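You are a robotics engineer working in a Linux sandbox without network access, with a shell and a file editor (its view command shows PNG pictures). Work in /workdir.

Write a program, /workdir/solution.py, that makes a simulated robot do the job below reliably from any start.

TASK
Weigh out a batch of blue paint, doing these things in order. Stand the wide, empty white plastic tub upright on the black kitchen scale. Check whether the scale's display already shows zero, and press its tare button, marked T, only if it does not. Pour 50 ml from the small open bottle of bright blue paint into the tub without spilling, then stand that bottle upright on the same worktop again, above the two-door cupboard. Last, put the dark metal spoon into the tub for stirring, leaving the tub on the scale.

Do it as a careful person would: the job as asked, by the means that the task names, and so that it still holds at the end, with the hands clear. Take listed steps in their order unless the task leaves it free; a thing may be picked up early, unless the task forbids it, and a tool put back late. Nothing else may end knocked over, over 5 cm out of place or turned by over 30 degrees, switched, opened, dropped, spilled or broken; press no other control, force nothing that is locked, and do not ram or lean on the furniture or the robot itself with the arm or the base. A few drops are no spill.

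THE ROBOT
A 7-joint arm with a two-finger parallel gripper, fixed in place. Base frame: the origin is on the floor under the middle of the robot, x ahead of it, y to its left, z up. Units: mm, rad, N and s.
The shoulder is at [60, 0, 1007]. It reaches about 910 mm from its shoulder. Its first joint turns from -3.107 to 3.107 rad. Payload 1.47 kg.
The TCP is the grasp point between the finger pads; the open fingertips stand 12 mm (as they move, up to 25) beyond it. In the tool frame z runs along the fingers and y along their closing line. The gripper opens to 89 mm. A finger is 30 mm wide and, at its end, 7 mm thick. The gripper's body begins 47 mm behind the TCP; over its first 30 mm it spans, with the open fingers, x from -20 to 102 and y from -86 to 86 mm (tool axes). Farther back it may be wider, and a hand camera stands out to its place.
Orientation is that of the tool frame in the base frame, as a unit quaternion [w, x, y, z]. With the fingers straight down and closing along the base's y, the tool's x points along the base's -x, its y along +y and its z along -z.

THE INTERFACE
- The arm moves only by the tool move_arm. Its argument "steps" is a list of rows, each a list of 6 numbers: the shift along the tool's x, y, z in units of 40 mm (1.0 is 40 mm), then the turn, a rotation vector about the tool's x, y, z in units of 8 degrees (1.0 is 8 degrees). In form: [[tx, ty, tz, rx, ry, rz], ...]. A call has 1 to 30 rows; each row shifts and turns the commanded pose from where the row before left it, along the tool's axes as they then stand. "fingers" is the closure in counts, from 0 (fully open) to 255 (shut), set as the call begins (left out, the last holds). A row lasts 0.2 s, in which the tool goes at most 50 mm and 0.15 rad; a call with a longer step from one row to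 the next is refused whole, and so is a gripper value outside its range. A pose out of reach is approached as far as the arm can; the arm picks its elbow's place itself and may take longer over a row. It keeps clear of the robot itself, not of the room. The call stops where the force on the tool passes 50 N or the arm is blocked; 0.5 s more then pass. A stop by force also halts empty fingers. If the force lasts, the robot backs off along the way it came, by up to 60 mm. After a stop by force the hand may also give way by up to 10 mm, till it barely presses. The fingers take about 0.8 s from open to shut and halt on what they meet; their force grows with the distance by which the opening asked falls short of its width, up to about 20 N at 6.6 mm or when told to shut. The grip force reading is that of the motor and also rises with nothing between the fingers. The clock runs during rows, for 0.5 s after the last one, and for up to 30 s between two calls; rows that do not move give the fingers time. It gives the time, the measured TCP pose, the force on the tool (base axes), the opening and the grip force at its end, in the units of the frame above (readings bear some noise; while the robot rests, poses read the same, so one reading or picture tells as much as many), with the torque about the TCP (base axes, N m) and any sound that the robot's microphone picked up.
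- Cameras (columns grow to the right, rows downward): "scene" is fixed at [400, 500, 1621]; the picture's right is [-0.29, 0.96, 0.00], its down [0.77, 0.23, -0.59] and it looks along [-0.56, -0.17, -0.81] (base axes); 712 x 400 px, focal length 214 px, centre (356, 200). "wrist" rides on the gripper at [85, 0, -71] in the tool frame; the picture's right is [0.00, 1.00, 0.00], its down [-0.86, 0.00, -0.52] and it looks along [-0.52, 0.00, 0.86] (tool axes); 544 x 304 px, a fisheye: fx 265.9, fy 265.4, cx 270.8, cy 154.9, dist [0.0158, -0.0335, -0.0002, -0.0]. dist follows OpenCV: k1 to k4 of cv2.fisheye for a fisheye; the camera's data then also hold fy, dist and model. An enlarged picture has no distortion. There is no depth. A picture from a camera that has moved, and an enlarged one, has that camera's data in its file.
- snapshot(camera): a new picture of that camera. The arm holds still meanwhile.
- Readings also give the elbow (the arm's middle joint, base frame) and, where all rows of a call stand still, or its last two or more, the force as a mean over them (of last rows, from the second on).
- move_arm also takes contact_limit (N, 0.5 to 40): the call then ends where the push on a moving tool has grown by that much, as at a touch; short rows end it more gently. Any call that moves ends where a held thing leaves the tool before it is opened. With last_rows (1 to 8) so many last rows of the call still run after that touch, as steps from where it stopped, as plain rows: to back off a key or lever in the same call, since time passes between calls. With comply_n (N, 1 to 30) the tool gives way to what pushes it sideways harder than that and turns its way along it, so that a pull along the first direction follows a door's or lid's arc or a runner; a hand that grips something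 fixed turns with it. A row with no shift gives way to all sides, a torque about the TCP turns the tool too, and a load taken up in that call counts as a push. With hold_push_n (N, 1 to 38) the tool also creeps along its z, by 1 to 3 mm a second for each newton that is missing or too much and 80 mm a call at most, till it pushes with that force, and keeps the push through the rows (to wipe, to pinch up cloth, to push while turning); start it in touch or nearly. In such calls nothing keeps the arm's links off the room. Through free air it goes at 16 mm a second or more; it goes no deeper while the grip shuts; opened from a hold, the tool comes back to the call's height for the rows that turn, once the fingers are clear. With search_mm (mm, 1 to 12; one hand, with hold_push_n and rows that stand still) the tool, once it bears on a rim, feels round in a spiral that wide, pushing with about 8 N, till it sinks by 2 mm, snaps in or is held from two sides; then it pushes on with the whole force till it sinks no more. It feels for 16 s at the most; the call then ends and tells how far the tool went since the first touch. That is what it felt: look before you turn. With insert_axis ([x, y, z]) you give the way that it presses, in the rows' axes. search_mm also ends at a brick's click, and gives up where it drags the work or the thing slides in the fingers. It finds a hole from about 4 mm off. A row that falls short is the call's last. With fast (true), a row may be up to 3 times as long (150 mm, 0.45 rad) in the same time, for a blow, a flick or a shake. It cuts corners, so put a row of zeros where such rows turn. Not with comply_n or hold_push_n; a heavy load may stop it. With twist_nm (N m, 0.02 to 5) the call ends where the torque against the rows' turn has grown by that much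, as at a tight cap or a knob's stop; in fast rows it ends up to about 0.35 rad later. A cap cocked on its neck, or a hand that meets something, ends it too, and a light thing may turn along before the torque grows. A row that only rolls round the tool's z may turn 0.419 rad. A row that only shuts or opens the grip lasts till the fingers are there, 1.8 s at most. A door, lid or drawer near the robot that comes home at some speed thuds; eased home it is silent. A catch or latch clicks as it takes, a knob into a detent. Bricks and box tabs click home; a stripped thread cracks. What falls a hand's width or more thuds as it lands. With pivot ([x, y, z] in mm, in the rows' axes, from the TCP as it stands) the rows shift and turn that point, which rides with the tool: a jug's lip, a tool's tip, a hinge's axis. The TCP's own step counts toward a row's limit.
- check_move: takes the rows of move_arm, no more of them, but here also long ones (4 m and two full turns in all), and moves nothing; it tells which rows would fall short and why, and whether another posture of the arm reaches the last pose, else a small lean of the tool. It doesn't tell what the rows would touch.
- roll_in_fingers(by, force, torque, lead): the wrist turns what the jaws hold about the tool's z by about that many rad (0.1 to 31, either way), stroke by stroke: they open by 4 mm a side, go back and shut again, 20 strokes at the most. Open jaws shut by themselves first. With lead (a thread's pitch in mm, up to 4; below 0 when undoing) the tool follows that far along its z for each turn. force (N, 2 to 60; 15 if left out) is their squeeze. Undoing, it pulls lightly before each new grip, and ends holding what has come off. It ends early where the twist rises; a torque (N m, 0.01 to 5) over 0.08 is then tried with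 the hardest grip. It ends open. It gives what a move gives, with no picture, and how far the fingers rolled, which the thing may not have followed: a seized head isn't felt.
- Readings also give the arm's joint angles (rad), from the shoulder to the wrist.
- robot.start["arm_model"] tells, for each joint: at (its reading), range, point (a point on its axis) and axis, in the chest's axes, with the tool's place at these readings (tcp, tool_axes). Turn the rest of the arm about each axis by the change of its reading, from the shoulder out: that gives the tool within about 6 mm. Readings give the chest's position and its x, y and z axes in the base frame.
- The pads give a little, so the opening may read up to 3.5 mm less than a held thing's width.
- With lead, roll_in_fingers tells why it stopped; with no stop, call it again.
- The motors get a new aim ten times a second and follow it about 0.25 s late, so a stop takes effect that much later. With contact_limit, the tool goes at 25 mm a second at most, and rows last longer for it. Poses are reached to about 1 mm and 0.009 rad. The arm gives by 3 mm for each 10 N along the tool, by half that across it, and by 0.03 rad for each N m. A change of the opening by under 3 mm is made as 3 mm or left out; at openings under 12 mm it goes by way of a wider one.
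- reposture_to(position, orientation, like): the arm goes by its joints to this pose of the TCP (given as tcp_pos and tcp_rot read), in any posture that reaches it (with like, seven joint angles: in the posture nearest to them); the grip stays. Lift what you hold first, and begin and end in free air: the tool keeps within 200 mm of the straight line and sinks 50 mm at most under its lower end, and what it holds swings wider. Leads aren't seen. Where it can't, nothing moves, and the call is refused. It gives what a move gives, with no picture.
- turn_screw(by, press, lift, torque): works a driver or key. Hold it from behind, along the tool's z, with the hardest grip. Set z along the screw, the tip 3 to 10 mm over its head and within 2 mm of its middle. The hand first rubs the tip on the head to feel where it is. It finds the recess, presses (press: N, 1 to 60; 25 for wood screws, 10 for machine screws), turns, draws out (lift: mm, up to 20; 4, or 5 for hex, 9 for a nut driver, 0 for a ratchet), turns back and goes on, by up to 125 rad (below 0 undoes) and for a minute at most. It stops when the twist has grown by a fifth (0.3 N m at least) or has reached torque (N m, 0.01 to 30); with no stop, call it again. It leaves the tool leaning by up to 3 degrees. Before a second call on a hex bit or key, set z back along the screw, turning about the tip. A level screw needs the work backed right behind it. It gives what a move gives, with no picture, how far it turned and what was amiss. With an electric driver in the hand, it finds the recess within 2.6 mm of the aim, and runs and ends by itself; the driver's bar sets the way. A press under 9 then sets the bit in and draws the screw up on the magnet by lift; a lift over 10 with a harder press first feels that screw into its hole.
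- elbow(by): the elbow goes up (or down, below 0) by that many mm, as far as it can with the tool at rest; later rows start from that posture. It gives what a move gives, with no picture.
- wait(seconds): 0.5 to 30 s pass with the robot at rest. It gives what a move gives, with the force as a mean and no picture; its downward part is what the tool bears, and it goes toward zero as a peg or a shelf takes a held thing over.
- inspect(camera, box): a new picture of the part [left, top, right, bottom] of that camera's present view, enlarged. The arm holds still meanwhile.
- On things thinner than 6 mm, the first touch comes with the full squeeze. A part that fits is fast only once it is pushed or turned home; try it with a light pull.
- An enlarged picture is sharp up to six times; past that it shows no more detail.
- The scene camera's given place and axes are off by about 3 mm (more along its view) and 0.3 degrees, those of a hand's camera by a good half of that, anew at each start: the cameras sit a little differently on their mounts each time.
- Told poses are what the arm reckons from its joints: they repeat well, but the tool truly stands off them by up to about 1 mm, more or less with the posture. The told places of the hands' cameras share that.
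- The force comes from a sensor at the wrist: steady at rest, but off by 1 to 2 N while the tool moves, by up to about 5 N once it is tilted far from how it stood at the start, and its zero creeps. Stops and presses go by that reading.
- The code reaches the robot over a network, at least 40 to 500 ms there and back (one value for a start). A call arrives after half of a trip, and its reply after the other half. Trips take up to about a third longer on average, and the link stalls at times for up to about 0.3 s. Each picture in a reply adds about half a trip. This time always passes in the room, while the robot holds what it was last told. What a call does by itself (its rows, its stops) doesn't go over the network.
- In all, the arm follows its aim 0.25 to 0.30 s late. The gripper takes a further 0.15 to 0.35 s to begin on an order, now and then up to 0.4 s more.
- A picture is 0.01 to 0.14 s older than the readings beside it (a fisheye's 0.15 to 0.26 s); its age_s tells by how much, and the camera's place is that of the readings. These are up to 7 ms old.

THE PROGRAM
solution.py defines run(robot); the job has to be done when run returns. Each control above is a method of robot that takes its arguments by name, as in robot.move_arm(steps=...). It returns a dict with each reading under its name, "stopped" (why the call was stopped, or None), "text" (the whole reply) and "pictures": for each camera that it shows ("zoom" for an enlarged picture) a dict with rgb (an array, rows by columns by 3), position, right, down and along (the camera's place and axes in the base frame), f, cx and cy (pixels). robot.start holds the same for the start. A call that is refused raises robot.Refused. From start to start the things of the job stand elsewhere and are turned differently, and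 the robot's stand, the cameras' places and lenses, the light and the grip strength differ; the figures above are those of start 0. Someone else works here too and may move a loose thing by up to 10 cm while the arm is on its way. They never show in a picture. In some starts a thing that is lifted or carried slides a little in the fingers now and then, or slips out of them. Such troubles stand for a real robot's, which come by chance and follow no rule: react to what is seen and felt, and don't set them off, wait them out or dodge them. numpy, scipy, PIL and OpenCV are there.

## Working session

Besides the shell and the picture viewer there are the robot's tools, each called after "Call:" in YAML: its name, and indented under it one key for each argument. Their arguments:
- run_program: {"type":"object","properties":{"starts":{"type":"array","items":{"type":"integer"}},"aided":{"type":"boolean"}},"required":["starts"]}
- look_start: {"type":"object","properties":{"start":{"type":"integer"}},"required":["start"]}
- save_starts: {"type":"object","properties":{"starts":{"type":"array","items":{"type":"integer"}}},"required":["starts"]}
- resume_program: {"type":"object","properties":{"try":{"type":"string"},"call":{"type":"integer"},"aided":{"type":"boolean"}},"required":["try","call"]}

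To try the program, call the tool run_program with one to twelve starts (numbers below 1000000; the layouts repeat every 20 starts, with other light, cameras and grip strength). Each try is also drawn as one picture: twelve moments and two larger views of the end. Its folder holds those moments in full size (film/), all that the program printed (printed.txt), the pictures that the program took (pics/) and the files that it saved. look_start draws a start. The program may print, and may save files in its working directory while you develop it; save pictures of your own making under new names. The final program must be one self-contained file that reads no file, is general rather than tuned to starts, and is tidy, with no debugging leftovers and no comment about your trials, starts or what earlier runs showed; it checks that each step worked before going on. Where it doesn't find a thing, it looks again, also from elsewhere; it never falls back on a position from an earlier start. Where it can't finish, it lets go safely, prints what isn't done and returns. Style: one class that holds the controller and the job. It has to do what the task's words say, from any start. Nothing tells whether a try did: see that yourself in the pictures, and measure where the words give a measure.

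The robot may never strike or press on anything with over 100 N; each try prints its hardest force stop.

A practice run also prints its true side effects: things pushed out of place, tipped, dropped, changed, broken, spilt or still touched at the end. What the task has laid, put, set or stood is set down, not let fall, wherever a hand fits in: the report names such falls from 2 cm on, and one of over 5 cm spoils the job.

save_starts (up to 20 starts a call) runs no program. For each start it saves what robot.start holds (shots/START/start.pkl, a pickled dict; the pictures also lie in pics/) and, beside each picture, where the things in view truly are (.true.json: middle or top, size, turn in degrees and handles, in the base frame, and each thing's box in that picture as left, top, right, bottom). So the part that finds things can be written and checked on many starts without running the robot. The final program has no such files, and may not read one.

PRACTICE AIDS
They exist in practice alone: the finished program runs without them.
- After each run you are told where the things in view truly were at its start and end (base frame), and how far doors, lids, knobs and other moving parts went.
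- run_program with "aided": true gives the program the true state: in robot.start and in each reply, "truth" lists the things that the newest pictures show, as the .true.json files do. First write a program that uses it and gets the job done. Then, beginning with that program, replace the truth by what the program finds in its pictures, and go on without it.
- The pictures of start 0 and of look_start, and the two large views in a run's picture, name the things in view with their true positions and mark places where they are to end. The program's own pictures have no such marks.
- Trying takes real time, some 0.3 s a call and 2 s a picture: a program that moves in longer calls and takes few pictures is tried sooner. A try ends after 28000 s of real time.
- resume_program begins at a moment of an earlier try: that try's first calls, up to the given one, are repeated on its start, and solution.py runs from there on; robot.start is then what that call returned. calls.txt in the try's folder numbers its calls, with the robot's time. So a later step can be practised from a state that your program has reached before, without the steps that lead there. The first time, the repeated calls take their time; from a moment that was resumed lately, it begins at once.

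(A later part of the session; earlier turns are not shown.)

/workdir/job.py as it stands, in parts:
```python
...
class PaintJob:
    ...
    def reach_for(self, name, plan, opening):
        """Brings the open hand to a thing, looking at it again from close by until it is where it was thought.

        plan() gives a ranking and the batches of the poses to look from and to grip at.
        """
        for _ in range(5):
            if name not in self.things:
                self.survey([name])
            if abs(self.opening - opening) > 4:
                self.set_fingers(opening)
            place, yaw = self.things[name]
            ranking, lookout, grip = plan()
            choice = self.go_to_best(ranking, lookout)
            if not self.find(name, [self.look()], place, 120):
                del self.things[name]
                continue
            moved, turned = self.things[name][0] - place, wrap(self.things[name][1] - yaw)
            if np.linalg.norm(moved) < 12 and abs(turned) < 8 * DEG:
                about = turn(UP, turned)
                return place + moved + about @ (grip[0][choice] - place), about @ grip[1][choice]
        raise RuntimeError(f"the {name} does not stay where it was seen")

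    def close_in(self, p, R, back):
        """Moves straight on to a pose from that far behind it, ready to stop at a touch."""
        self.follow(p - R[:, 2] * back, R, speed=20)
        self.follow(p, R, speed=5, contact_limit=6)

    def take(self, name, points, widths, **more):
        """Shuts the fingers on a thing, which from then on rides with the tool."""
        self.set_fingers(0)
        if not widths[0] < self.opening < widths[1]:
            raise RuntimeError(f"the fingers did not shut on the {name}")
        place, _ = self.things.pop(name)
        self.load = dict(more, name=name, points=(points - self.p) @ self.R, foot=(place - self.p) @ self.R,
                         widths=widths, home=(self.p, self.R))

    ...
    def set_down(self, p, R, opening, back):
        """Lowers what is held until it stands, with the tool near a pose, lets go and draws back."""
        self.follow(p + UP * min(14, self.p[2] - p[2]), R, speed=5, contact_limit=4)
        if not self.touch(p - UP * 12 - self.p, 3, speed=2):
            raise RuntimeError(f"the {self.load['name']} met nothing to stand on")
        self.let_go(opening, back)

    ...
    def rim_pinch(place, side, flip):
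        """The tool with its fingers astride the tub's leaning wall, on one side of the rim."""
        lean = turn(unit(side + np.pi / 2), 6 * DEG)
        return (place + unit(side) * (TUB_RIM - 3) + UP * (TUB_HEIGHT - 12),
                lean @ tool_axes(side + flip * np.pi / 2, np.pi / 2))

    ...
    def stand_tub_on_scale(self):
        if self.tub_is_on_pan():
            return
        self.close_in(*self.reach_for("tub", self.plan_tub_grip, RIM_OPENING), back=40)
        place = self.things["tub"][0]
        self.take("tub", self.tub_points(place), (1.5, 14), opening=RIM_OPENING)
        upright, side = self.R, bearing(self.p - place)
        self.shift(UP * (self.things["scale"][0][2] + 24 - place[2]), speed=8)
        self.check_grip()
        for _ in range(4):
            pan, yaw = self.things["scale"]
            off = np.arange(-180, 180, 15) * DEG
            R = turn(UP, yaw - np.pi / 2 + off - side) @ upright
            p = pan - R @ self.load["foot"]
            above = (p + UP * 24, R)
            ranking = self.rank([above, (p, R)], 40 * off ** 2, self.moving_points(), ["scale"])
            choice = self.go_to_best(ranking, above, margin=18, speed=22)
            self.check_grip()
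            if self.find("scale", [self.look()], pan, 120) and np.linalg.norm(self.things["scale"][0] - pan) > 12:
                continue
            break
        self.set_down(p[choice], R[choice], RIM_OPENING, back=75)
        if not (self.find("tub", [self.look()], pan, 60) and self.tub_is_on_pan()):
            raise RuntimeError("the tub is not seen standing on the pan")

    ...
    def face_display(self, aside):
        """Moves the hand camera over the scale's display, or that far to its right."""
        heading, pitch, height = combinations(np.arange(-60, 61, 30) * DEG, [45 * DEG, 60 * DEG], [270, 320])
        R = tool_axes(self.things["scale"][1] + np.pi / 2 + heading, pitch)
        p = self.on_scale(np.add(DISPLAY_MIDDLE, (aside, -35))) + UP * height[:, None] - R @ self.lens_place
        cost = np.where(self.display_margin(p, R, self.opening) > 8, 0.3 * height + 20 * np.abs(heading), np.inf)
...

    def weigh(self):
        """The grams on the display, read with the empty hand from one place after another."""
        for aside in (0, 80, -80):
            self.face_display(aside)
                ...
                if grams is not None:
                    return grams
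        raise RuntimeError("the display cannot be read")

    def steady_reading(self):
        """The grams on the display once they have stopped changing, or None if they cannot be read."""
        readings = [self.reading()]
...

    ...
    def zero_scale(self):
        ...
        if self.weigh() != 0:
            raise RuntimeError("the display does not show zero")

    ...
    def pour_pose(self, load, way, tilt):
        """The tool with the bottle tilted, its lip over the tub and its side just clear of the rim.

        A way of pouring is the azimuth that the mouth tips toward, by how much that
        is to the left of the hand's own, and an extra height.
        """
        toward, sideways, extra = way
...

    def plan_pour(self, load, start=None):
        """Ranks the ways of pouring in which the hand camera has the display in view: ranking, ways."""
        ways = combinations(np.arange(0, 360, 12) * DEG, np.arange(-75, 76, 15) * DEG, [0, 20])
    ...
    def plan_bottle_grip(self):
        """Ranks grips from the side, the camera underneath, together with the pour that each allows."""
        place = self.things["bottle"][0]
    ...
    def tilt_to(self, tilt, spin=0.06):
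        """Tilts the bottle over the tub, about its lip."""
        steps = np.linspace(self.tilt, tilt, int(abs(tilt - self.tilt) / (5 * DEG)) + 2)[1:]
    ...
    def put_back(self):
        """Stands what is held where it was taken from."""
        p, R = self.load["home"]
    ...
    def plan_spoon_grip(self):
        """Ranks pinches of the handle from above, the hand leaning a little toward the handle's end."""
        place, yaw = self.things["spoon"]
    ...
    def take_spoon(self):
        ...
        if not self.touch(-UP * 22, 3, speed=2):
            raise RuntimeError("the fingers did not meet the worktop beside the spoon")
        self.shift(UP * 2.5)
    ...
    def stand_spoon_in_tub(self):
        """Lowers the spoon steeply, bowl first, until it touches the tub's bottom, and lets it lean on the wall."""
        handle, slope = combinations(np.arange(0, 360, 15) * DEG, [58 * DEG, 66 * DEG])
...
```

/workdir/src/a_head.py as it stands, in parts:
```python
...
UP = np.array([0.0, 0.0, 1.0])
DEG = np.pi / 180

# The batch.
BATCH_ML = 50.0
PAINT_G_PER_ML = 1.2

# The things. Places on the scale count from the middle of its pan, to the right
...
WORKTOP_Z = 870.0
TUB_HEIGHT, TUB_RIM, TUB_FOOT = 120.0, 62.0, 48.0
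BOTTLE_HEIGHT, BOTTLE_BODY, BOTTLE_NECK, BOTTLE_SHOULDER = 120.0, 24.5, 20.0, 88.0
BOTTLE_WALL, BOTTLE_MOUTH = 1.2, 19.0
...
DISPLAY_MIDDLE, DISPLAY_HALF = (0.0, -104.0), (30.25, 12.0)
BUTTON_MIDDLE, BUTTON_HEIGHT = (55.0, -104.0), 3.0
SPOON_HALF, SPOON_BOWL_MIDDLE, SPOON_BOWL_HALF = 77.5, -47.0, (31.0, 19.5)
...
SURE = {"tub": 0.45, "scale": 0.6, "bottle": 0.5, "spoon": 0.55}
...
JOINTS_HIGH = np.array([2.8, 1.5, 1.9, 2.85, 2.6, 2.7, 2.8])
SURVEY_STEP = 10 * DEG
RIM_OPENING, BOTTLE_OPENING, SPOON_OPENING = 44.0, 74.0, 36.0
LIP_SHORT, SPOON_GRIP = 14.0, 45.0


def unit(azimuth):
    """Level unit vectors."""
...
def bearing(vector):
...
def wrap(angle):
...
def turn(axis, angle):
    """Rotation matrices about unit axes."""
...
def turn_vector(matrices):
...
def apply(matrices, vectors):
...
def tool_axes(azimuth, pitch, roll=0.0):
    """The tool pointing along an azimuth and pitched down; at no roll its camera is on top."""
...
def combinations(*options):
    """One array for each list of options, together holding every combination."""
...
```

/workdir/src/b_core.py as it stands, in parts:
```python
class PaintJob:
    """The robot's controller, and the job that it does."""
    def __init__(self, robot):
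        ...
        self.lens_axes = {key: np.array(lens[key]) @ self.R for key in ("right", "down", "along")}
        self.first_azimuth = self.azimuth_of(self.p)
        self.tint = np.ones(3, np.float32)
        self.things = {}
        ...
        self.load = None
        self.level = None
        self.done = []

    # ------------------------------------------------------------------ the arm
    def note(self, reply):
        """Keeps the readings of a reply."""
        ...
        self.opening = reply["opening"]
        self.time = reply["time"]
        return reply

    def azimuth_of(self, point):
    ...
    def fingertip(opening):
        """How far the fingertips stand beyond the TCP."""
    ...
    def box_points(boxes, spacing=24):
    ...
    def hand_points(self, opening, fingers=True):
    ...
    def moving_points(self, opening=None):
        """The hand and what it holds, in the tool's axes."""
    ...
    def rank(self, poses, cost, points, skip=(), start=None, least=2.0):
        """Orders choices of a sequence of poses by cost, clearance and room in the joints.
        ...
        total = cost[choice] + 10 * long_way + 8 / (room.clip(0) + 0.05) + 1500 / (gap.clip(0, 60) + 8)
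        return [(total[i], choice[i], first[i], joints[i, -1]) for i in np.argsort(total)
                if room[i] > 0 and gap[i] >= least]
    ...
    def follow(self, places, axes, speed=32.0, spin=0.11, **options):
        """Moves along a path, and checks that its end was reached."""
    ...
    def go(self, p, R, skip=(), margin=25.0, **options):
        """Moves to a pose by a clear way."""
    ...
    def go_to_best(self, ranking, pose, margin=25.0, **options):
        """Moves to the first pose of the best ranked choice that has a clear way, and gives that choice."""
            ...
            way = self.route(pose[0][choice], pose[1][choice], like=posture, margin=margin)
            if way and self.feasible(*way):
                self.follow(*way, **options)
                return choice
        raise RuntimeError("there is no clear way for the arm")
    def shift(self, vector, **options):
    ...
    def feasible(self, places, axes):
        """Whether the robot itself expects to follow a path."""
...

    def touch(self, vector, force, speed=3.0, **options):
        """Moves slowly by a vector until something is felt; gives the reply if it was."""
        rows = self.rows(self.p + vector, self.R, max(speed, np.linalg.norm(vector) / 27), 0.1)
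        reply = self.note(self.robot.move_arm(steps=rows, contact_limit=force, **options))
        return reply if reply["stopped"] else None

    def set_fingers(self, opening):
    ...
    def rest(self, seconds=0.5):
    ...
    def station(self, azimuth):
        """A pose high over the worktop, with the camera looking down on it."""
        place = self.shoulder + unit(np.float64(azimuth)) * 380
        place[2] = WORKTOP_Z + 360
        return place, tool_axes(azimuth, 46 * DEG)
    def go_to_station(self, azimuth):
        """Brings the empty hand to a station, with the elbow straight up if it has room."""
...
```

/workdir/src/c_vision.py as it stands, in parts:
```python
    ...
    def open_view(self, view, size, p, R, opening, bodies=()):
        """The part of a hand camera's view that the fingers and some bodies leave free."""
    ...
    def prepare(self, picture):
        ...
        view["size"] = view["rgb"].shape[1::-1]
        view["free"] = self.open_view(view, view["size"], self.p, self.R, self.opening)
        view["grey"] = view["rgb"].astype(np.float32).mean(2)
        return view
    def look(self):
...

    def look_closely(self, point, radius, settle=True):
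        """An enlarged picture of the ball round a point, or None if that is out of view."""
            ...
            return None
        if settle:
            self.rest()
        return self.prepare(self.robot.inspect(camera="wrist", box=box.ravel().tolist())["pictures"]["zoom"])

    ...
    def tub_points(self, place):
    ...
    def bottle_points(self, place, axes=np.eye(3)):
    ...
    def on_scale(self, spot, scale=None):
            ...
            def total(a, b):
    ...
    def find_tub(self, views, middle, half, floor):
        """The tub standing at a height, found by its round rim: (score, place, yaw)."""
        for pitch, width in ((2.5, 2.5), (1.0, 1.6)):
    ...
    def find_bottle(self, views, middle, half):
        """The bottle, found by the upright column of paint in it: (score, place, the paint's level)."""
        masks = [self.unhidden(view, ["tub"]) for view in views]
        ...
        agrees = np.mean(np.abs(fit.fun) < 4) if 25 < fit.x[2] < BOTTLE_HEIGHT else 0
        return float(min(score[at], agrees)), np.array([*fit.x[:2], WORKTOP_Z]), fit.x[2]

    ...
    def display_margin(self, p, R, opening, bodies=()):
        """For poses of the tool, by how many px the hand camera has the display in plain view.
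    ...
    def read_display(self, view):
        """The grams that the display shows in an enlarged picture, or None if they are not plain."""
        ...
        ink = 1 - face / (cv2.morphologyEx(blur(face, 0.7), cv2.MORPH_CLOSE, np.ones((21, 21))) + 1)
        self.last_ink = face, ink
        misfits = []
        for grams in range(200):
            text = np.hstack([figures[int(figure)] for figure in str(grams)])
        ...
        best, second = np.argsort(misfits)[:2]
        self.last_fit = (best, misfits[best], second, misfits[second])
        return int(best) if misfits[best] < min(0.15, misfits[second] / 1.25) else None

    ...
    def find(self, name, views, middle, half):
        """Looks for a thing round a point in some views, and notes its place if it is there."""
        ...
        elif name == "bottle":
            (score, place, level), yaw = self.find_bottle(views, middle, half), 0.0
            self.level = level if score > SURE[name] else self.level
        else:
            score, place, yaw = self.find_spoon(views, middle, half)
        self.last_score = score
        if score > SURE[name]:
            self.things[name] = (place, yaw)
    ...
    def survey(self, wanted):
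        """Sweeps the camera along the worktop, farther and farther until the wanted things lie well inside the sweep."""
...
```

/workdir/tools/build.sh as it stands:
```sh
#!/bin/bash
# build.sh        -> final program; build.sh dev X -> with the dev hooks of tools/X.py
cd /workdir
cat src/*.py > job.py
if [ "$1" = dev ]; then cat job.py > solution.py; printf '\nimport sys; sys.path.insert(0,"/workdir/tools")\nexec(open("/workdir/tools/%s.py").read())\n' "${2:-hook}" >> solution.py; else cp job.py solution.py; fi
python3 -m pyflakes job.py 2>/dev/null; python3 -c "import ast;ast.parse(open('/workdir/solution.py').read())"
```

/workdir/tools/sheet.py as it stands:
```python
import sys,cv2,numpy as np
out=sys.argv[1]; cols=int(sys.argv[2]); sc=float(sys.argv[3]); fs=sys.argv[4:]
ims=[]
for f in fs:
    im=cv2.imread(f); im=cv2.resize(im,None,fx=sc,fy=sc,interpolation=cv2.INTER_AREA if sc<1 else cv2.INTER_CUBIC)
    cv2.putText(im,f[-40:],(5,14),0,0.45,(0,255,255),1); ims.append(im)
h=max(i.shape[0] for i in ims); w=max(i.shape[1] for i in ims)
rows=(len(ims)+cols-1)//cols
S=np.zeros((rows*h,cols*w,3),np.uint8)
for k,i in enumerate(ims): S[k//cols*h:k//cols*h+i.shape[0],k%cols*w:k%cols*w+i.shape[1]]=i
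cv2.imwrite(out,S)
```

```bash
cd /workdir && cp -r src /tmp/src_bak1 && python3 - <<'E'
import re
def sub(f,a,b,n=1):
    s=open(f).read(); assert s.count(a)>=1,(f,a); assert n!=1 or s.count(a)==1,(f,a,s.count(a)); open(f,'w').write(s.replace(a,b))
A,B,C,D=['src/'+x for x in ('a_head.py','b_core.py','c_vision.py','d_job.py')]
sub(A,'''# The batch.
BATCH_ML = 50.0
PAINT_G_PER_ML = 1.2
''','''# The batch: the paint is a tenth denser than water. No paint runs below the first tilt.
BATCH_ML, PAINT_G_PER_ML = 50.0, 1.1
BATCH_G = BATCH_ML * PAINT_G_PER_ML
FIRST_TILT, LAST_TILT = 52 * DEG, 92 * DEG
STREAM_G, SPOON_G = 6.0, 30.0
''')
sub(A,'''LIP_SHORT, SPOON_GRIP = 14.0, 45.0
''','''LIP_SHORT, SPOON_GRIP = 14.0, 45.0
ATTEMPTS = 5
''')
sub(B,'''        self.first_azimuth = self.azimuth_of(self.p)
''','')
sub(B,'''        self.level = None
        self.done = []
''','''        self.way, self.tilt = None, 0.0
        self.aim, self.shunned = None, []
        self.paint = 0
''')
sub(B,'''        self.time = reply["time"]
''','')
sub(B,'''        return [(total[i], choice[i], first[i], joints[i, -1])''','''        for place, axes in self.shunned:
            apart = np.linalg.norm(p[:, 0] - place, axis=1) / 80 + np.linalg.norm(turn_vector(R[:, 0] @ axes.T), axis=1)
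            total += 150 * np.exp(-2 * apart ** 2)
        return [(total[i], choice[i], first[i], joints[i, -1])''')
sub(B,'''            if way and self.feasible(*way):
                self.follow''','''            if way and self.feasible(*way):
                self.aim = (pose[0][choice], pose[1][choice])
                self.follow''')
sub(B,'''    def touch(self, vector, force, speed=3.0, **options):
        """Moves slowly by a vector until something is felt; gives the reply if it was."""
        rows = self.rows(self.p + vector, self.R, max(speed, np.linalg.norm(vector) / 27), 0.1)
        reply = self.note(self.robot.move_arm(steps=rows, contact_limit=force, **options))
        return reply if reply["stopped"] else None
''','''    def touch(self, vector, force, speed=2.0):
        """Moves slowly by a vector until something is felt, and tells whether it was."""
        rows = self.rows(self.p + vector, self.R, max(speed, np.linalg.norm(vector) / 27), 0.1)
        return bool(self.note(self.robot.move_arm(steps=rows, contact_limit=force))["stopped"])
''')
sub(C,'''        view["free"] = self.open_view(view, view["size"], self.p, self.R, self.opening)
''','''        held = [self.load["points"] @ self.R.T + self.p] if self.load else []
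        view["free"] = self.open_view(view, view["size"], self.p, self.R, self.opening, held)
''')
sub(C,'''        self.last_ink = face, ink
''','')
sub(C,'''        self.last_fit = (best, misfits[best], second, misfits[second])
''','')
sub(C,'range(200)','range(100)')
sub(C,'''            (score, place, level), yaw = self.find_bottle(views, middle, half), 0.0
            self.level = level if score > SURE[name] else self.level
''','''            score, place, yaw = self.find_bottle(views, middle, half)
''')
sub(C,'''        self.last_score = score
''','')
sub(C,'''(score, place, the paint's level)."""''','''(score, place, yaw)."""''')
sub(C,'''np.array([*fit.x[:2], WORKTOP_Z]), fit.x[2]''','''np.array([*fit.x[:2], WORKTOP_Z]), 0.0''')
E
cat > src/d_job.py <<'E'

    # ------------------------------------------------------------------ picking up and setting down

    def reach_for(self, name, plan, opening):
        """Brings the open hand to a thing, looking at it again from close by until it is where it was thought.

        plan() gives a ranking and the batches of the poses to look from and to grip at.
        """
        for _ in range(5):
            if name not in self.things:
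                self.survey([name])
            if abs(self.opening - opening) > 4:
                self.set_fingers(opening)
            place, yaw = self.things[name]
            ranking, lookout, grip = plan()
            choice = self.go_to_best(ranking, lookout)
            if not self.find(name, [self.look()], place, 120):
                del self.things[name]
                continue
            moved, turned = self.things[name][0] - place, wrap(self.things[name][1] - yaw)
            if np.linalg.norm(moved) < 12 and abs(turned) < 8 * DEG:
                about = turn(UP, turned)
                return place + moved + about @ (grip[0][choice] - place), about @ grip[1][choice]
        raise RuntimeError(f"the {name} does not stay where it was seen")

    def close_in(self, p, R, back):
        """Moves straight on to a pose from that far behind it, ready to stop at a touch."""
        self.follow(p - R[:, 2] * back, R, speed=20)
        self.follow(p, R, speed=5, contact_limit=6)

    def take(self, name, points, widths, opening, axes=None):
        """Shuts the fingers on a thing, which from then on rides with the tool."""
        self.set_fingers(0)
        place, _ = self.things[name]
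        if not widths[0] < self.opening < widths[1]:
            self.set_fingers(opening)
            raise RuntimeError(f"the fingers did not shut on the {name}")
        del self.things[name]
        self.load = {"name": name, "points": (points - self.p) @ self.R, "foot": (place - self.p) @ self.R,
                     "axes": axes, "widths": widths, "opening": opening, "home": (self.p, self.R)}

    def check_grip(self):
        if not self.load["widths"][0] < self.opening < self.load["widths"][1]:
            raise RuntimeError(f"the {self.load['name']} has slipped in the fingers")

    def holds(self):
        return self.load is not None and self.opening > 1.5

    def set_down(self, p, back):
        """Lowers what is held until it stands, with the tool near a place, lets go and draws back.

        A touch that comes early, as when the thing has slid in the fingers, has to be felt twice.
        """
        self.follow([p[0], p[1], self.p[2]], self.R, speed=5)
        while self.holds():
            height = self.p[2] - p[2]
            if height < 11 or not self.touch(-UP * (height - 8), 4, speed=5):
                if not self.touch(-UP * (self.p[2] - p[2] + 12), 3):
                    raise RuntimeError(f"the {self.load['name']} met nothing to stand on")
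            if self.p[2] - p[2] < 6 or height - (self.p[2] - p[2]) < 3:
                break
        load, self.load = self.load, None
        place = self.p + self.R @ load["foot"]
        place[2] += p[2] - self.p[2]
        self.set_fingers(load["opening"])
        self.shift(-self.R[:, 2] * back, speed=14)
        if load["name"] != "spoon":
            self.things[load["name"]] = (place, 0.0)

    def put_back(self):
        """Stands what is held where it was taken from."""
        p, R = self.load["home"]
        self.go(p + UP * 50, R, margin=20, speed=20, spin=0.08)
        self.set_down(p, back=90)

    # ------------------------------------------------------------------ the tub

    @staticmethod
    def rim_pinch(place, side, flip):
        """The tool with its fingers astride the tub's leaning wall, on one side of the rim."""
        lean = turn(unit(side + np.pi / 2), 6 * DEG)
        return (place + unit(side) * (TUB_RIM - 3) + UP * (TUB_HEIGHT - 12),
                lean @ tool_axes(side + flip * np.pi / 2, np.pi / 2))

    def plan_tub_grip(self):
        side, flip = combinations(np.arange(0, 360, 15) * DEG, [-1, 1])
        p, R = self.rim_pinch(self.things["tub"][0], side, flip)
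        lookout = (p - R[..., 2] * 75, R)
        cost = 15 * np.abs(wrap(side - self.things["scale"][1] + np.pi / 2))
        return self.rank([lookout, (p, R)], cost, self.hand_points(RIM_OPENING), ["tub"]), lookout, (p, R)

    def tub_is_on_pan(self):
        return ("tub" in self.things and "scale" in self.things
                and np.linalg.norm(self.things["tub"][0] - self.things["scale"][0]) < 18)

    def stand_tub_on_scale(self):
        if self.tub_is_on_pan():
            return
        self.close_in(*self.reach_for("tub", self.plan_tub_grip, RIM_OPENING), back=40)
        place = self.things["tub"][0]
        self.take("tub", self.tub_points(place), (1.5, 14), RIM_OPENING)
        upright, side = self.R, bearing(self.p - place)
        self.shift(UP * (self.things["scale"][0][2] + 24 - place[2]), speed=8)
        self.check_grip()
        for _ in range(4):
            pan, yaw = self.things["scale"]
            off = np.arange(-180, 180, 15) * DEG
            R = turn(UP, yaw - np.pi / 2 + off - side) @ upright
            p = pan - R @ self.load["foot"]
            above = (p + UP * 24, R)
            ranking = self.rank([above, (p, R)], 40 * off ** 2, self.moving_points(), ["scale"])
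            choice = self.go_to_best(ranking, above, margin=18, speed=22)
            self.check_grip()
            self.find("scale", [self.look()], pan, 120)
            if np.linalg.norm(self.things["scale"][0] - pan) < 12:
                break
        self.set_down(p[choice], back=75)
        if not (self.find("tub", [self.look()], pan, 60) and self.tub_is_on_pan()):
            raise RuntimeError("the tub is not seen standing on the pan")

    # ------------------------------------------------------------------ the scale

    def face_display(self, aside):
        """Moves the hand camera over the scale's display, or that far to its right."""
        heading, pitch, height = combinations(np.arange(-60, 61, 30) * DEG, [45 * DEG, 60 * DEG], [270, 320])
        R = tool_axes(self.things["scale"][1] + np.pi / 2 + heading, pitch)
        p = self.on_scale(np.add(DISPLAY_MIDDLE, (aside, -35))) + UP * height[:, None] - R @ self.lens_place
        cost = np.where(self.display_margin(p, R, self.opening) > 8, 0.3 * height + 20 * np.abs(heading), np.inf)
        self.go_to_best(self.rank([(p, R)], cost, self.moving_points(), least=20), (p, R))

    def weigh(self):
        """The grams on the display, read with the empty hand from one place after another."""
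        for aside in (0, 80, -80):
            self.face_display(aside)
            views = [self.look()]
            self.find("tub", views, self.things["tub"][0], 110)
            if self.find("scale", views, self.things["scale"][0], 120):
                if not self.tub_is_on_pan():
                    raise RuntimeError("the tub is not on the pan")
                grams = self.steady_reading()
                if grams is not None:
                    return grams
        raise RuntimeError("the display cannot be read")

    def steady_reading(self):
        """The grams on the display once they have stopped changing, or None if they cannot be read."""
        readings = [self.reading()]
        while len(readings) < 8 and (len(readings) < 2 or readings[-1] != readings[-2]):
            self.rest(1.0)
            readings.append(self.reading())
        return readings[-1]

    def reading(self):
        view = self.look_closely(self.on_scale(DISPLAY_MIDDLE), 48)
        return None if view is None else self.read_display(view)

    def press_tare(self):
        button = self.on_scale(BUTTON_MIDDLE) + UP * BUTTON_HEIGHT
        away, lean, flip = combinations(np.arange(-60, 61, 20) * DEG, [14 * DEG, 22 * DEG], [-1, 1])
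        away = away + bearing(button - self.things["tub"][0])
        R = turn(unit(away + np.pi / 2), lean) @ tool_axes(away + flip * np.pi / 2, np.pi / 2)
        p = button - unit(away) * 5 - R[..., 2] * self.fingertip(0) + UP * 7 * np.sin(lean)[:, None]
        before = (p - R[..., 2] * 90 + UP * 10, R)
        self.set_fingers(0)
        choice = self.go_to_best(self.rank([before, (p, R)], 40 * lean, self.moving_points(), ["scale"]), before)
        self.find("scale", [self.look()], self.things["scale"][0], 120)
        moved = self.on_scale(BUTTON_MIDDLE) + UP * BUTTON_HEIGHT - button
        if np.linalg.norm(moved) < 12:
            self.follow(p[choice] + moved + UP * 10, R[choice], speed=15)
            self.touch(-UP * 18, 6)
            self.follow([self.p + UP * 12, before[0][choice]], [self.R, R[choice]], speed=15)

    def zero_scale(self):
        if self.weigh() != 0:
            self.press_tare()
            if self.weigh() != 0:
                raise RuntimeError("the display does not show zero")

    # ------------------------------------------------------------------ the paint

    def pour_pose(self, load, way, tilt):
        """The tool with the bottle tilted, its lip over the tub and its side just clear of the rim.

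        A way of pouring is the azimuth that the mouth tips toward, by how much that
        is to the left of the hand's own, and an extra height.
        """
        toward, sideways, extra = way
        axes = turn(unit(toward + np.pi / 2), tilt + np.zeros_like(toward)) @ turn(UP, toward - sideways)
        to_rim, bulge = TUB_RIM - LIP_SHORT, BOTTLE_BODY - BOTTLE_MOUTH
        sine, cosine = np.maximum(np.sin(tilt), 1e-3), np.maximum(np.cos(tilt), 0)
        below = np.minimum((to_rim * cosine + bulge) / sine, BOTTLE_HEIGHT * cosine + bulge * sine + 8)
        lip = (self.things["tub"][0] - unit(toward) * LIP_SHORT
               + UP * np.asarray(TUB_HEIGHT + 15 + below + extra)[..., None])
        foot = lip - apply(axes, UP * BOTTLE_HEIGHT + unit(sideways) * BOTTLE_MOUTH)
        R = axes @ load["axes"].T
        return foot - R @ load["foot"], R

    def plan_pour(self, load, start=None):
        """Ranks the ways of pouring in which the hand camera has the display in view: ranking, ways."""
        ways = combinations(np.arange(0, 360, 12) * DEG, np.arange(-75, 76, 15) * DEG, [0, 20])
        poses = [self.pour_pose(load, ways, tilt * DEG) for tilt in (0, 20, 40, 58, 74, 90)]
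        margin = np.min([self.display_margin(p, R, 2 * BOTTLE_BODY, [load["points"]]) for p, R in poses[3:]], 0)
        cost = np.where(margin > 0, 600 / (margin.clip(0, 30) + 6) + ways[2] + 15 * np.abs(ways[1]), np.inf)
        points = np.concatenate([self.hand_points(2 * BOTTLE_BODY), load["points"]])
        return self.rank(poses, cost, points, start=start, least=9), ways

    def plan_bottle_grip(self):
        """Ranks grips from the side, the camera underneath, together with the pour that each allows."""
        place = self.things["bottle"][0]
        heading, pitch = combinations(np.arange(-110, 111, 10) * DEG, [35 * DEG, 46 * DEG])
        awkward, heading = 6 * heading ** 2, heading + self.azimuth_of(place)
        R = tool_axes(heading, pitch, np.pi)
        p = place + UP * np.interp(pitch, [35 * DEG, 46 * DEG], [67, 57])[:, None]
        lookout = (p - R[..., 2] * 90 + UP * 20, R)
        grips = self.rank([lookout, (p - R[..., 2] * 45, R), (p, R), (p + UP * 40, R)], awkward,
                          self.hand_points(BOTTLE_OPENING), ["bottle", "worktop"])
        pours, ranking = {}, []
        standing = self.things.pop("bottle")
        for cost, choice, first, last in grips:
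            kind = (pitch[choice], last[6] > 0)
            if kind not in pours:
                load = {"foot": (place - p[choice]) @ R[choice], "axes": R[choice].T @ turn(UP, heading[choice]),
                        "points": (self.bottle_points(place) - p[choice]) @ R[choice]}
                pours[kind] = self.plan_pour(load, (p[choice] + UP * 40, R[choice], last))[0]
            if pours[kind]:
                ranking.append((cost + pours[kind][0][0], choice, first, last))
        self.things["bottle"] = standing
        return sorted(ranking, key=lambda entry: entry[0]), lookout, (p, R)

    def take_bottle(self):
        self.go_to_station(self.azimuth_of(self.things["bottle"][0] if "bottle" in self.things else self.p))
        self.close_in(*self.reach_for("bottle", self.plan_bottle_grip, BOTTLE_OPENING), back=55)
        axes = self.R.T @ turn(UP, bearing(self.R[:, 2]))
        self.take("bottle", self.bottle_points(self.things["bottle"][0]), (43, 54), BOTTLE_OPENING, axes)
        self.shift(UP * 35, speed=8)
        self.check_grip()

    def tilt_path(self, tilt):
        steps = np.linspace(self.tilt, tilt, int(abs(tilt - self.tilt) / (5 * DEG)) + 2)[1:]
        return [np.array(part) for part in zip(*(self.pour_pose(self.load, self.way, step) for step in steps))]

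    def tilt_to(self, tilt, spin=0.07):
        """Tilts the bottle over the tub, about its lip."""
        path = self.tilt_path(tilt)
        self.tilt = max(self.tilt, tilt)
        self.follow(*path, speed=15, spin=spin)
        self.tilt = tilt

    def bring_bottle_to_tub(self):
        """Holds the bottle over the tub at the first tilt, in a way that lets the camera read the display."""
        for _ in range(4):
            ranking, ways = self.plan_pour(self.load)
            choice = self.go_to_best(ranking, self.pour_pose(self.load, ways, 0.0), speed=20, spin=0.08)
            self.way = [option[choice] for option in ways]
            self.check_grip()
            if self.feasible(*self.tilt_path(LAST_TILT - 6 * DEG)):
                self.tilt_to(FIRST_TILT)
                if self.steady_reading() is not None:
                    return
                self.tilt_to(0.0)
            self.shunned.append(self.aim)
        raise RuntimeError("the display cannot be read with the bottle over the tub")

    def interrupt_pour(self):
        """Tilts the bottle back, and gives the grams in the tub once the stream has stopped."""
        for tilt in (self.tilt - 15 * DEG, FIRST_TILT, self.tilt - 9 * DEG):
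            self.tilt_to(tilt, spin=0.1)
            self.rest(2.0)
            grams = self.steady_reading()
            if grams is not None:
                return grams
        raise RuntimeError("the display cannot be read with the bottle over the tub")

    def pour(self):
        """Tilts the bottle on, ever more slowly, until the tub holds the batch.

        The falling stream weighs on the scale too, so only readings taken with the bottle tilted back count.
        """
        tilt, shown, stream = FIRST_TILT + 6 * DEG, self.paint, 0.0
        while self.paint < BATCH_G - 1.5:
            if tilt > LAST_TILT:
                raise RuntimeError("no more paint comes from the bottle")
            self.tilt_to(tilt)
            self.check_grip()
            before, shown = shown, self.reading()
            if shown is None or shown >= BATCH_G + stream:
                self.paint = self.interrupt_pour()
                stream = stream if shown is None else np.clip(shown - self.paint - 1, 0, STREAM_G)
                shown = self.paint
            missing = BATCH_G + stream - shown
            if shown - before < max(1, missing / 7):
                tilt += np.clip(missing / 20, 0.4, 2.2) * DEG
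        self.tilt_to(0.0)
        self.rest(1.5)

    def bottle_stands(self):
        """Looks at the bottle from close by, and if need be from above."""
        place = self.things["bottle"][0]
        views = [self.look()]
        for side in (-1, 1):
            if self.find("bottle", views, place, 60):
                return True
            self.go_to_station(self.azimuth_of(place) + side * SURVEY_STEP)
            views.append(self.look())
        return self.find("bottle", views[1:], place, 120)

    def pour_batch(self):
        """Pours, stands the bottle back and checks the weight from a better view; tops up if it is short."""
        while self.paint < BATCH_G - 4:
            self.take_bottle()
            self.bring_bottle_to_tub()
            self.pour()
            self.put_back()
            if not self.bottle_stands():
                print("The bottle was set down, but is not seen standing.")
            self.go_to_station(self.azimuth_of(self.things["tub"][0]))
            self.paint = self.weigh()

    # ------------------------------------------------------------------ the spoon

    def plan_spoon_grip(self):
        """Ranks pinches of the handle from above, the hand leaning a little toward the handle's end."""
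        place, yaw = self.things["spoon"]
        lean, roll = np.array([[12, 20, 5, 24], [180, 180, 180, 0]]) * DEG
        R = tool_axes(np.full(4, yaw + np.pi), np.pi / 2 - lean, roll)
        p = (place + unit(yaw) * SPOON_GRIP - R[..., 2] * self.fingertip(SPOON_OPENING)
             + UP * 10 * np.sin(lean)[:, None])
        lookout = (p + UP * 90 - unit(yaw) * np.where(roll == 0, 75, 15)[:, None], R)
        ranking = self.rank([lookout, (p + UP * 40, R), (p, R)], np.array([0.0, 10, 15, 40]),
                            self.hand_points(SPOON_OPENING), ["worktop"])
        return ranking, lookout, (p, R)

    def take_spoon(self):
        self.go_to_station(self.azimuth_of(self.things["spoon"][0] if "spoon" in self.things else self.p))
        p, R = self.reach_for("spoon", self.plan_spoon_grip, SPOON_OPENING)
        self.follow([p + UP * 40, p + UP * 14], [R, R], speed=15)
        if not self.touch(-UP * 22, 3):
            raise RuntimeError("the fingers did not meet the worktop beside the spoon")
        self.shift(UP * 2.5)
        place, yaw = self.things["spoon"]
        axes = turn(UP, yaw)
        outline = self.box_points([[(-SPOON_HALF, -20, 0), (-15, 20, 12)], [(-15, 0, 4), (SPOON_HALF, 0, 4)]])
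        self.take("spoon", outline @ axes.T + place, (3, 18), SPOON_OPENING, self.R.T @ axes)
        self.shift(UP * 40, speed=8)
        self.check_grip()

    def stand_spoon_in_tub(self):
        """Lowers the spoon steeply, bowl first, until it touches the tub's bottom, and lets it lean on the wall."""
        handle, slope = combinations(np.arange(0, 360, 15) * DEG, [58 * DEG, 66 * DEG])
        axes = turn(UP, handle) @ turn([0, -1, 0], slope)
        R = axes @ self.load["axes"].T
        tip = self.load["foot"] + self.load["axes"] @ [-SPOON_HALF, 0, 9]
        p = self.things["tub"][0] - unit(handle) * 24 + UP * 5 - R @ tip
        above = (p + UP * (TUB_HEIGHT + 30), R)
        ranking = self.rank([above, (p + UP * 60, R), (p, R)], 20 * slope, self.hand_points(SPOON_OPENING, False))
        choice = self.go_to_best(ranking, above, speed=22, spin=0.09)
        self.check_grip()
        self.follow(p[choice] + UP * 45, R[choice], speed=10, contact_limit=3)
        self.touch(-UP * 52, 2)
        self.load = None
        self.set_fingers(SPOON_OPENING - 6)
        self.follow([self.p - self.R[:, 2] * 25 + UP * 15, self.p - self.R[:, 2] * 40 + UP * 110], [self.R] * 2, speed=12)

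    def spoon_is_in_tub(self):
        return self.weigh() > self.paint + SPOON_G / 2

    def add_spoon(self):
        if "spoon" not in self.things and self.spoon_is_in_tub():
            return
        self.take_spoon()
        self.stand_spoon_in_tub()
        if not self.spoon_is_in_tub():
            raise RuntimeError("the scale does not show the spoon's weight")

    # ------------------------------------------------------------------ the whole job

    def withdraw(self):
        """Puts down what the hand holds, and brings it clear of everything."""
        self.rest()
        if self.holds():
            if self.tilt:
                self.tilt_to(0.0)
            self.put_back()
        else:
            load, self.load, self.tilt = self.load, None, 0.0
            if load:
                self.set_fingers(load["opening"])
            if self.p[2] < WORKTOP_Z + 200:
                self.shift(UP * 15 - self.R[:, 2] * 60, speed=14)
        self.go_to_station(self.azimuth_of(self.p))

    def attempt(self, action):
        """Does something, and tells whether that went well."""
        try:
            action()
            return True
        except Exception as trouble:
            print("Trouble:", trouble)
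            return False

    def start_afresh(self):
        """After a trouble: clears the hand, looks at everything again and sees to the tub and its weight."""
        if self.aim is not None:
            self.shunned.append(self.aim)
        self.withdraw()
        self.survey(["tub", "scale"])
        self.stand_tub_on_scale()

    def run(self):
        steps = [("find the things", lambda: self.survey(["tub", "bottle", "scale", "spoon"])),
                 ("stand the tub on the scale", self.stand_tub_on_scale),
                 ("bring the display to zero", self.zero_scale),
                 ("pour the paint and stand the bottle back", self.pour_batch),
                 ("put the spoon into the tub", self.add_spoon)]
E
```

```text
(no output)
```

```bash
cd /workdir && python3 - <<'E'
def sub(f,a,b):
    s=open(f).read(); assert s.count(a)==1,(f,a,s.count(a)); open(f,'w').write(s.replace(a,b))
A,B,C,D=['src/'+x for x in ('a_head.py','b_core.py','c_vision.py','d_job.py')]
s=open(D).read()
s=s[:s.index('    def start_afresh')]+'''    def start_afresh(self):
        """After a trouble: clears the hand, looks round again and sees that the tub is on the scale."""
        if self.aim is not None:
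            self.shunned.append(self.aim)
        self.withdraw()
        self.survey(["tub", "scale"])
        self.stand_tub_on_scale()

    def run(self):
        steps = [("stand the tub on the scale", self.stand_tub_on_scale),
                 ("bring the scale's display to zero", self.zero_scale),
                 ("pour the paint and stand the bottle back", self.pour_batch),
                 ("put the spoon into the tub", self.add_spoon)]
        self.attempt(lambda: self.survey(["tub", "bottle", "scale", "spoon"]))
        in_order, troubles = "tub" in self.things and "scale" in self.things, 0
        while steps and troubles < MOST_TROUBLES:
            in_order = (in_order or self.attempt(self.start_afresh)) and self.attempt(steps[0][1])
            if in_order:
                steps.pop(0)
            else:
                troubles += 1
        if not (self.attempt(self.withdraw) or self.attempt(self.withdraw)):
            print("Not done: bring the hand clear")
        for what, _ in steps:
            print("Not done:", what)
        if not steps:
            print(f"Done: {self.paint} g of paint, about {self.paint / PAINT_G_PER_ML:.0f} ml, and the spoon are in the tub.")


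def run(robot):
    PaintJob(robot).run()
'''
open(D,'w').write(s)
sub(A,'ATTEMPTS = 5','MOST_TROUBLES = 8')
sub(A,'SURVEY_STEP = 10 * DEG','SURVEY_STEP, STATION_REACHES = 10 * DEG, (380.0, 450.0, 330.0)')
sub(B,'''        self.paint = 0
''','''        self.paint = 0
        self.vain_surveys = 0
''')
sub(B,'''        """A pose high over the worktop, with the camera looking down on it."""
        place = self.shoulder + unit(np.float64(azimuth)) * 380
''','''        """A pose high over the worktop, with the camera looking down on it; elsewhere after each vain survey."""
        place = self.shoulder + unit(np.float64(azimuth)) * STATION_REACHES[self.vain_surveys % len(STATION_REACHES)]
''')
sub(C,'''            if name not in self.things:
                raise RuntimeError(f"the {name} is nowhere to be seen")''','''            if name not in self.things:
                self.vain_surveys += 1
                raise RuntimeError(f"the {name} is nowhere to be seen")''')
sub(C,'''    def look_closely(self, point, radius, settle=True):''','''    def look_closely(self, point, radius):''')
sub(C,'''        if settle:
            self.rest()
''','')
sub(D,'''        while self.paint < BATCH_G - 4:
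            self.take_bottle()''','''        for _ in range(4):
            self.paint = self.weigh()
            if self.paint >= BATCH_G - 4:
                return
            self.take_bottle()''')
sub(D,'''            self.paint = self.weigh()

    # ---''','''        raise RuntimeError("the scale does not come up to the batch's weight")

    # ---''')
E
tools/build.sh; cat tools/off.py; ls runs/014_start0/pics | grep -v zoom | grep png | tr '\n' ' '; ls runs/012_start24/pics | grep -v zoom | grep png | tr '\n' ' '
```

```text
import sys,glob,pickle,json,time,os
sys.path.insert(0,'/workdir'); sys.path.insert(0,'/workdir/tools')
import numpy as np, cv2
from dev import load
import job
from job import *
np.set_printoptions(precision=2,suppress=True,linewidth=200)
class Fake:
    class Refused(Exception): pass
    def __init__(s,n): s.start=pickle.load(open(f'/workdir/shots/{n%20}/start.pkl','rb'))
def mk(run):
    n=int(run.rstrip('/').split('start')[-1]); r=Fake(n)
    return PaintJob(r)
def view(j,f,opening=89):
    d=load(f[:-4] if f.endswith('.png') else f); d.pop('bgr')
    if d.get('model')=='fisheye':
        A=np.array([d[k] for k in('right','down','along')]).T; B=np.array([j.lens_axes[k] for k in('right','down','along')]).T
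        j.R=Rotation.from_matrix(A@B.T).as_matrix(); j.p=d['position']-j.R@j.lens_place
    j.opening=opening
    return j.prepare(d)
def sweep(run):
    j=mk(run); V=[view(j,f) for f in sorted(glob.glob(run+'/pics/*_wrist.png'))[1:]]
    return j,V,json.load(open(run+'/truth.json'))
def pos(t): return np.array(t.get('centre',t.get('top')))
def show(name,ims,cols):
    ims=[np.clip(i,0,255).astype(np.uint8) for i in ims]; ims=[cv2.cvtColor(i,cv2.COLOR_GRAY2BGR) if i.ndim==2 else i for i in ims]
    h=max(i.shape[0] for i in ims); w=max(i.shape[1] for i in ims); rows=(len(ims)+cols-1)//cols
    S=np.zeros((rows*h,cols*w,3),np.uint8)
    for k,i in enumerate(ims): S[k//cols*h:k//cols*h+i.shape[0],k%cols*w:k%cols*w+i.shape[1]]=i
    cv2.imwrite('/workdir/view/'+name+'.png',S)
000_scene.png 000_wrist.png 003_wrist.png 007_wrist.png 010_wrist.png 014_wrist.png 017_wrist.png 021_wrist.png 024_wrist.png 028_wrist.png 034_wrist.png 037_wrist.png 041_wrist.png 044_wrist.png 048_wrist.png 055_wrist.png 060_wrist.png 064_wrist.png 067_wrist.png 071_wrist.png 074_wrist.png 078_wrist.png 081_wrist.png 085_wrist.png 088_wrist.png 092_wrist.png 097_wrist.png 107_wrist.png 114_wrist.png 119_wrist.png 128_wrist.png 136_wrist.png 149_wrist.png 159_wrist.png 327_wrist.png 335_wrist.png 344_wrist.png 351_wrist.png 361_wrist.png 365_wrist.png 372_wrist.png 380_wrist.png 385_wrist.png 000_scene.png 000_wrist.png 003_wrist.png 007_wrist.png 010_wrist.png 014_wrist.png 017_wrist.png 021_wrist.png 024_wrist.png 028_wrist.png 031_wrist.png 037_wrist.png 042_wrist.png 048_wrist.png 053_wrist.png 057_wrist.png 060_wrist.png 063_wrist.png 067_wrist.png 070_wrist.png 074_wrist.png 077_wrist.png 080_wrist.png 086_wrist.png 096_wrist.png 104_wrist.png 109_wrist.png 118_wrist.png 126_wrist.png 139_wrist.png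 146_wrist.png 151_wrist.png 154_wrist.png 277_wrist.png 289_wrist.png 297_wrist.png 306_wrist.png 314_wrist.png 319_wrist.png 
```

```bash
cd /workdir && P=runs/014_start0/pics; Q=runs/012_start24/pics; python3 tools/sheet.py view/a.png 3 0.85 $P/107_wrist.png $P/114_wrist.png $P/119_wrist.png $P/159_wrist.png $P/335_wrist.png $P/365_wrist.png $Q/109_wrist.png $Q/154_wrist.png $Q/289_wrist.png
```

```text
(no output)
```

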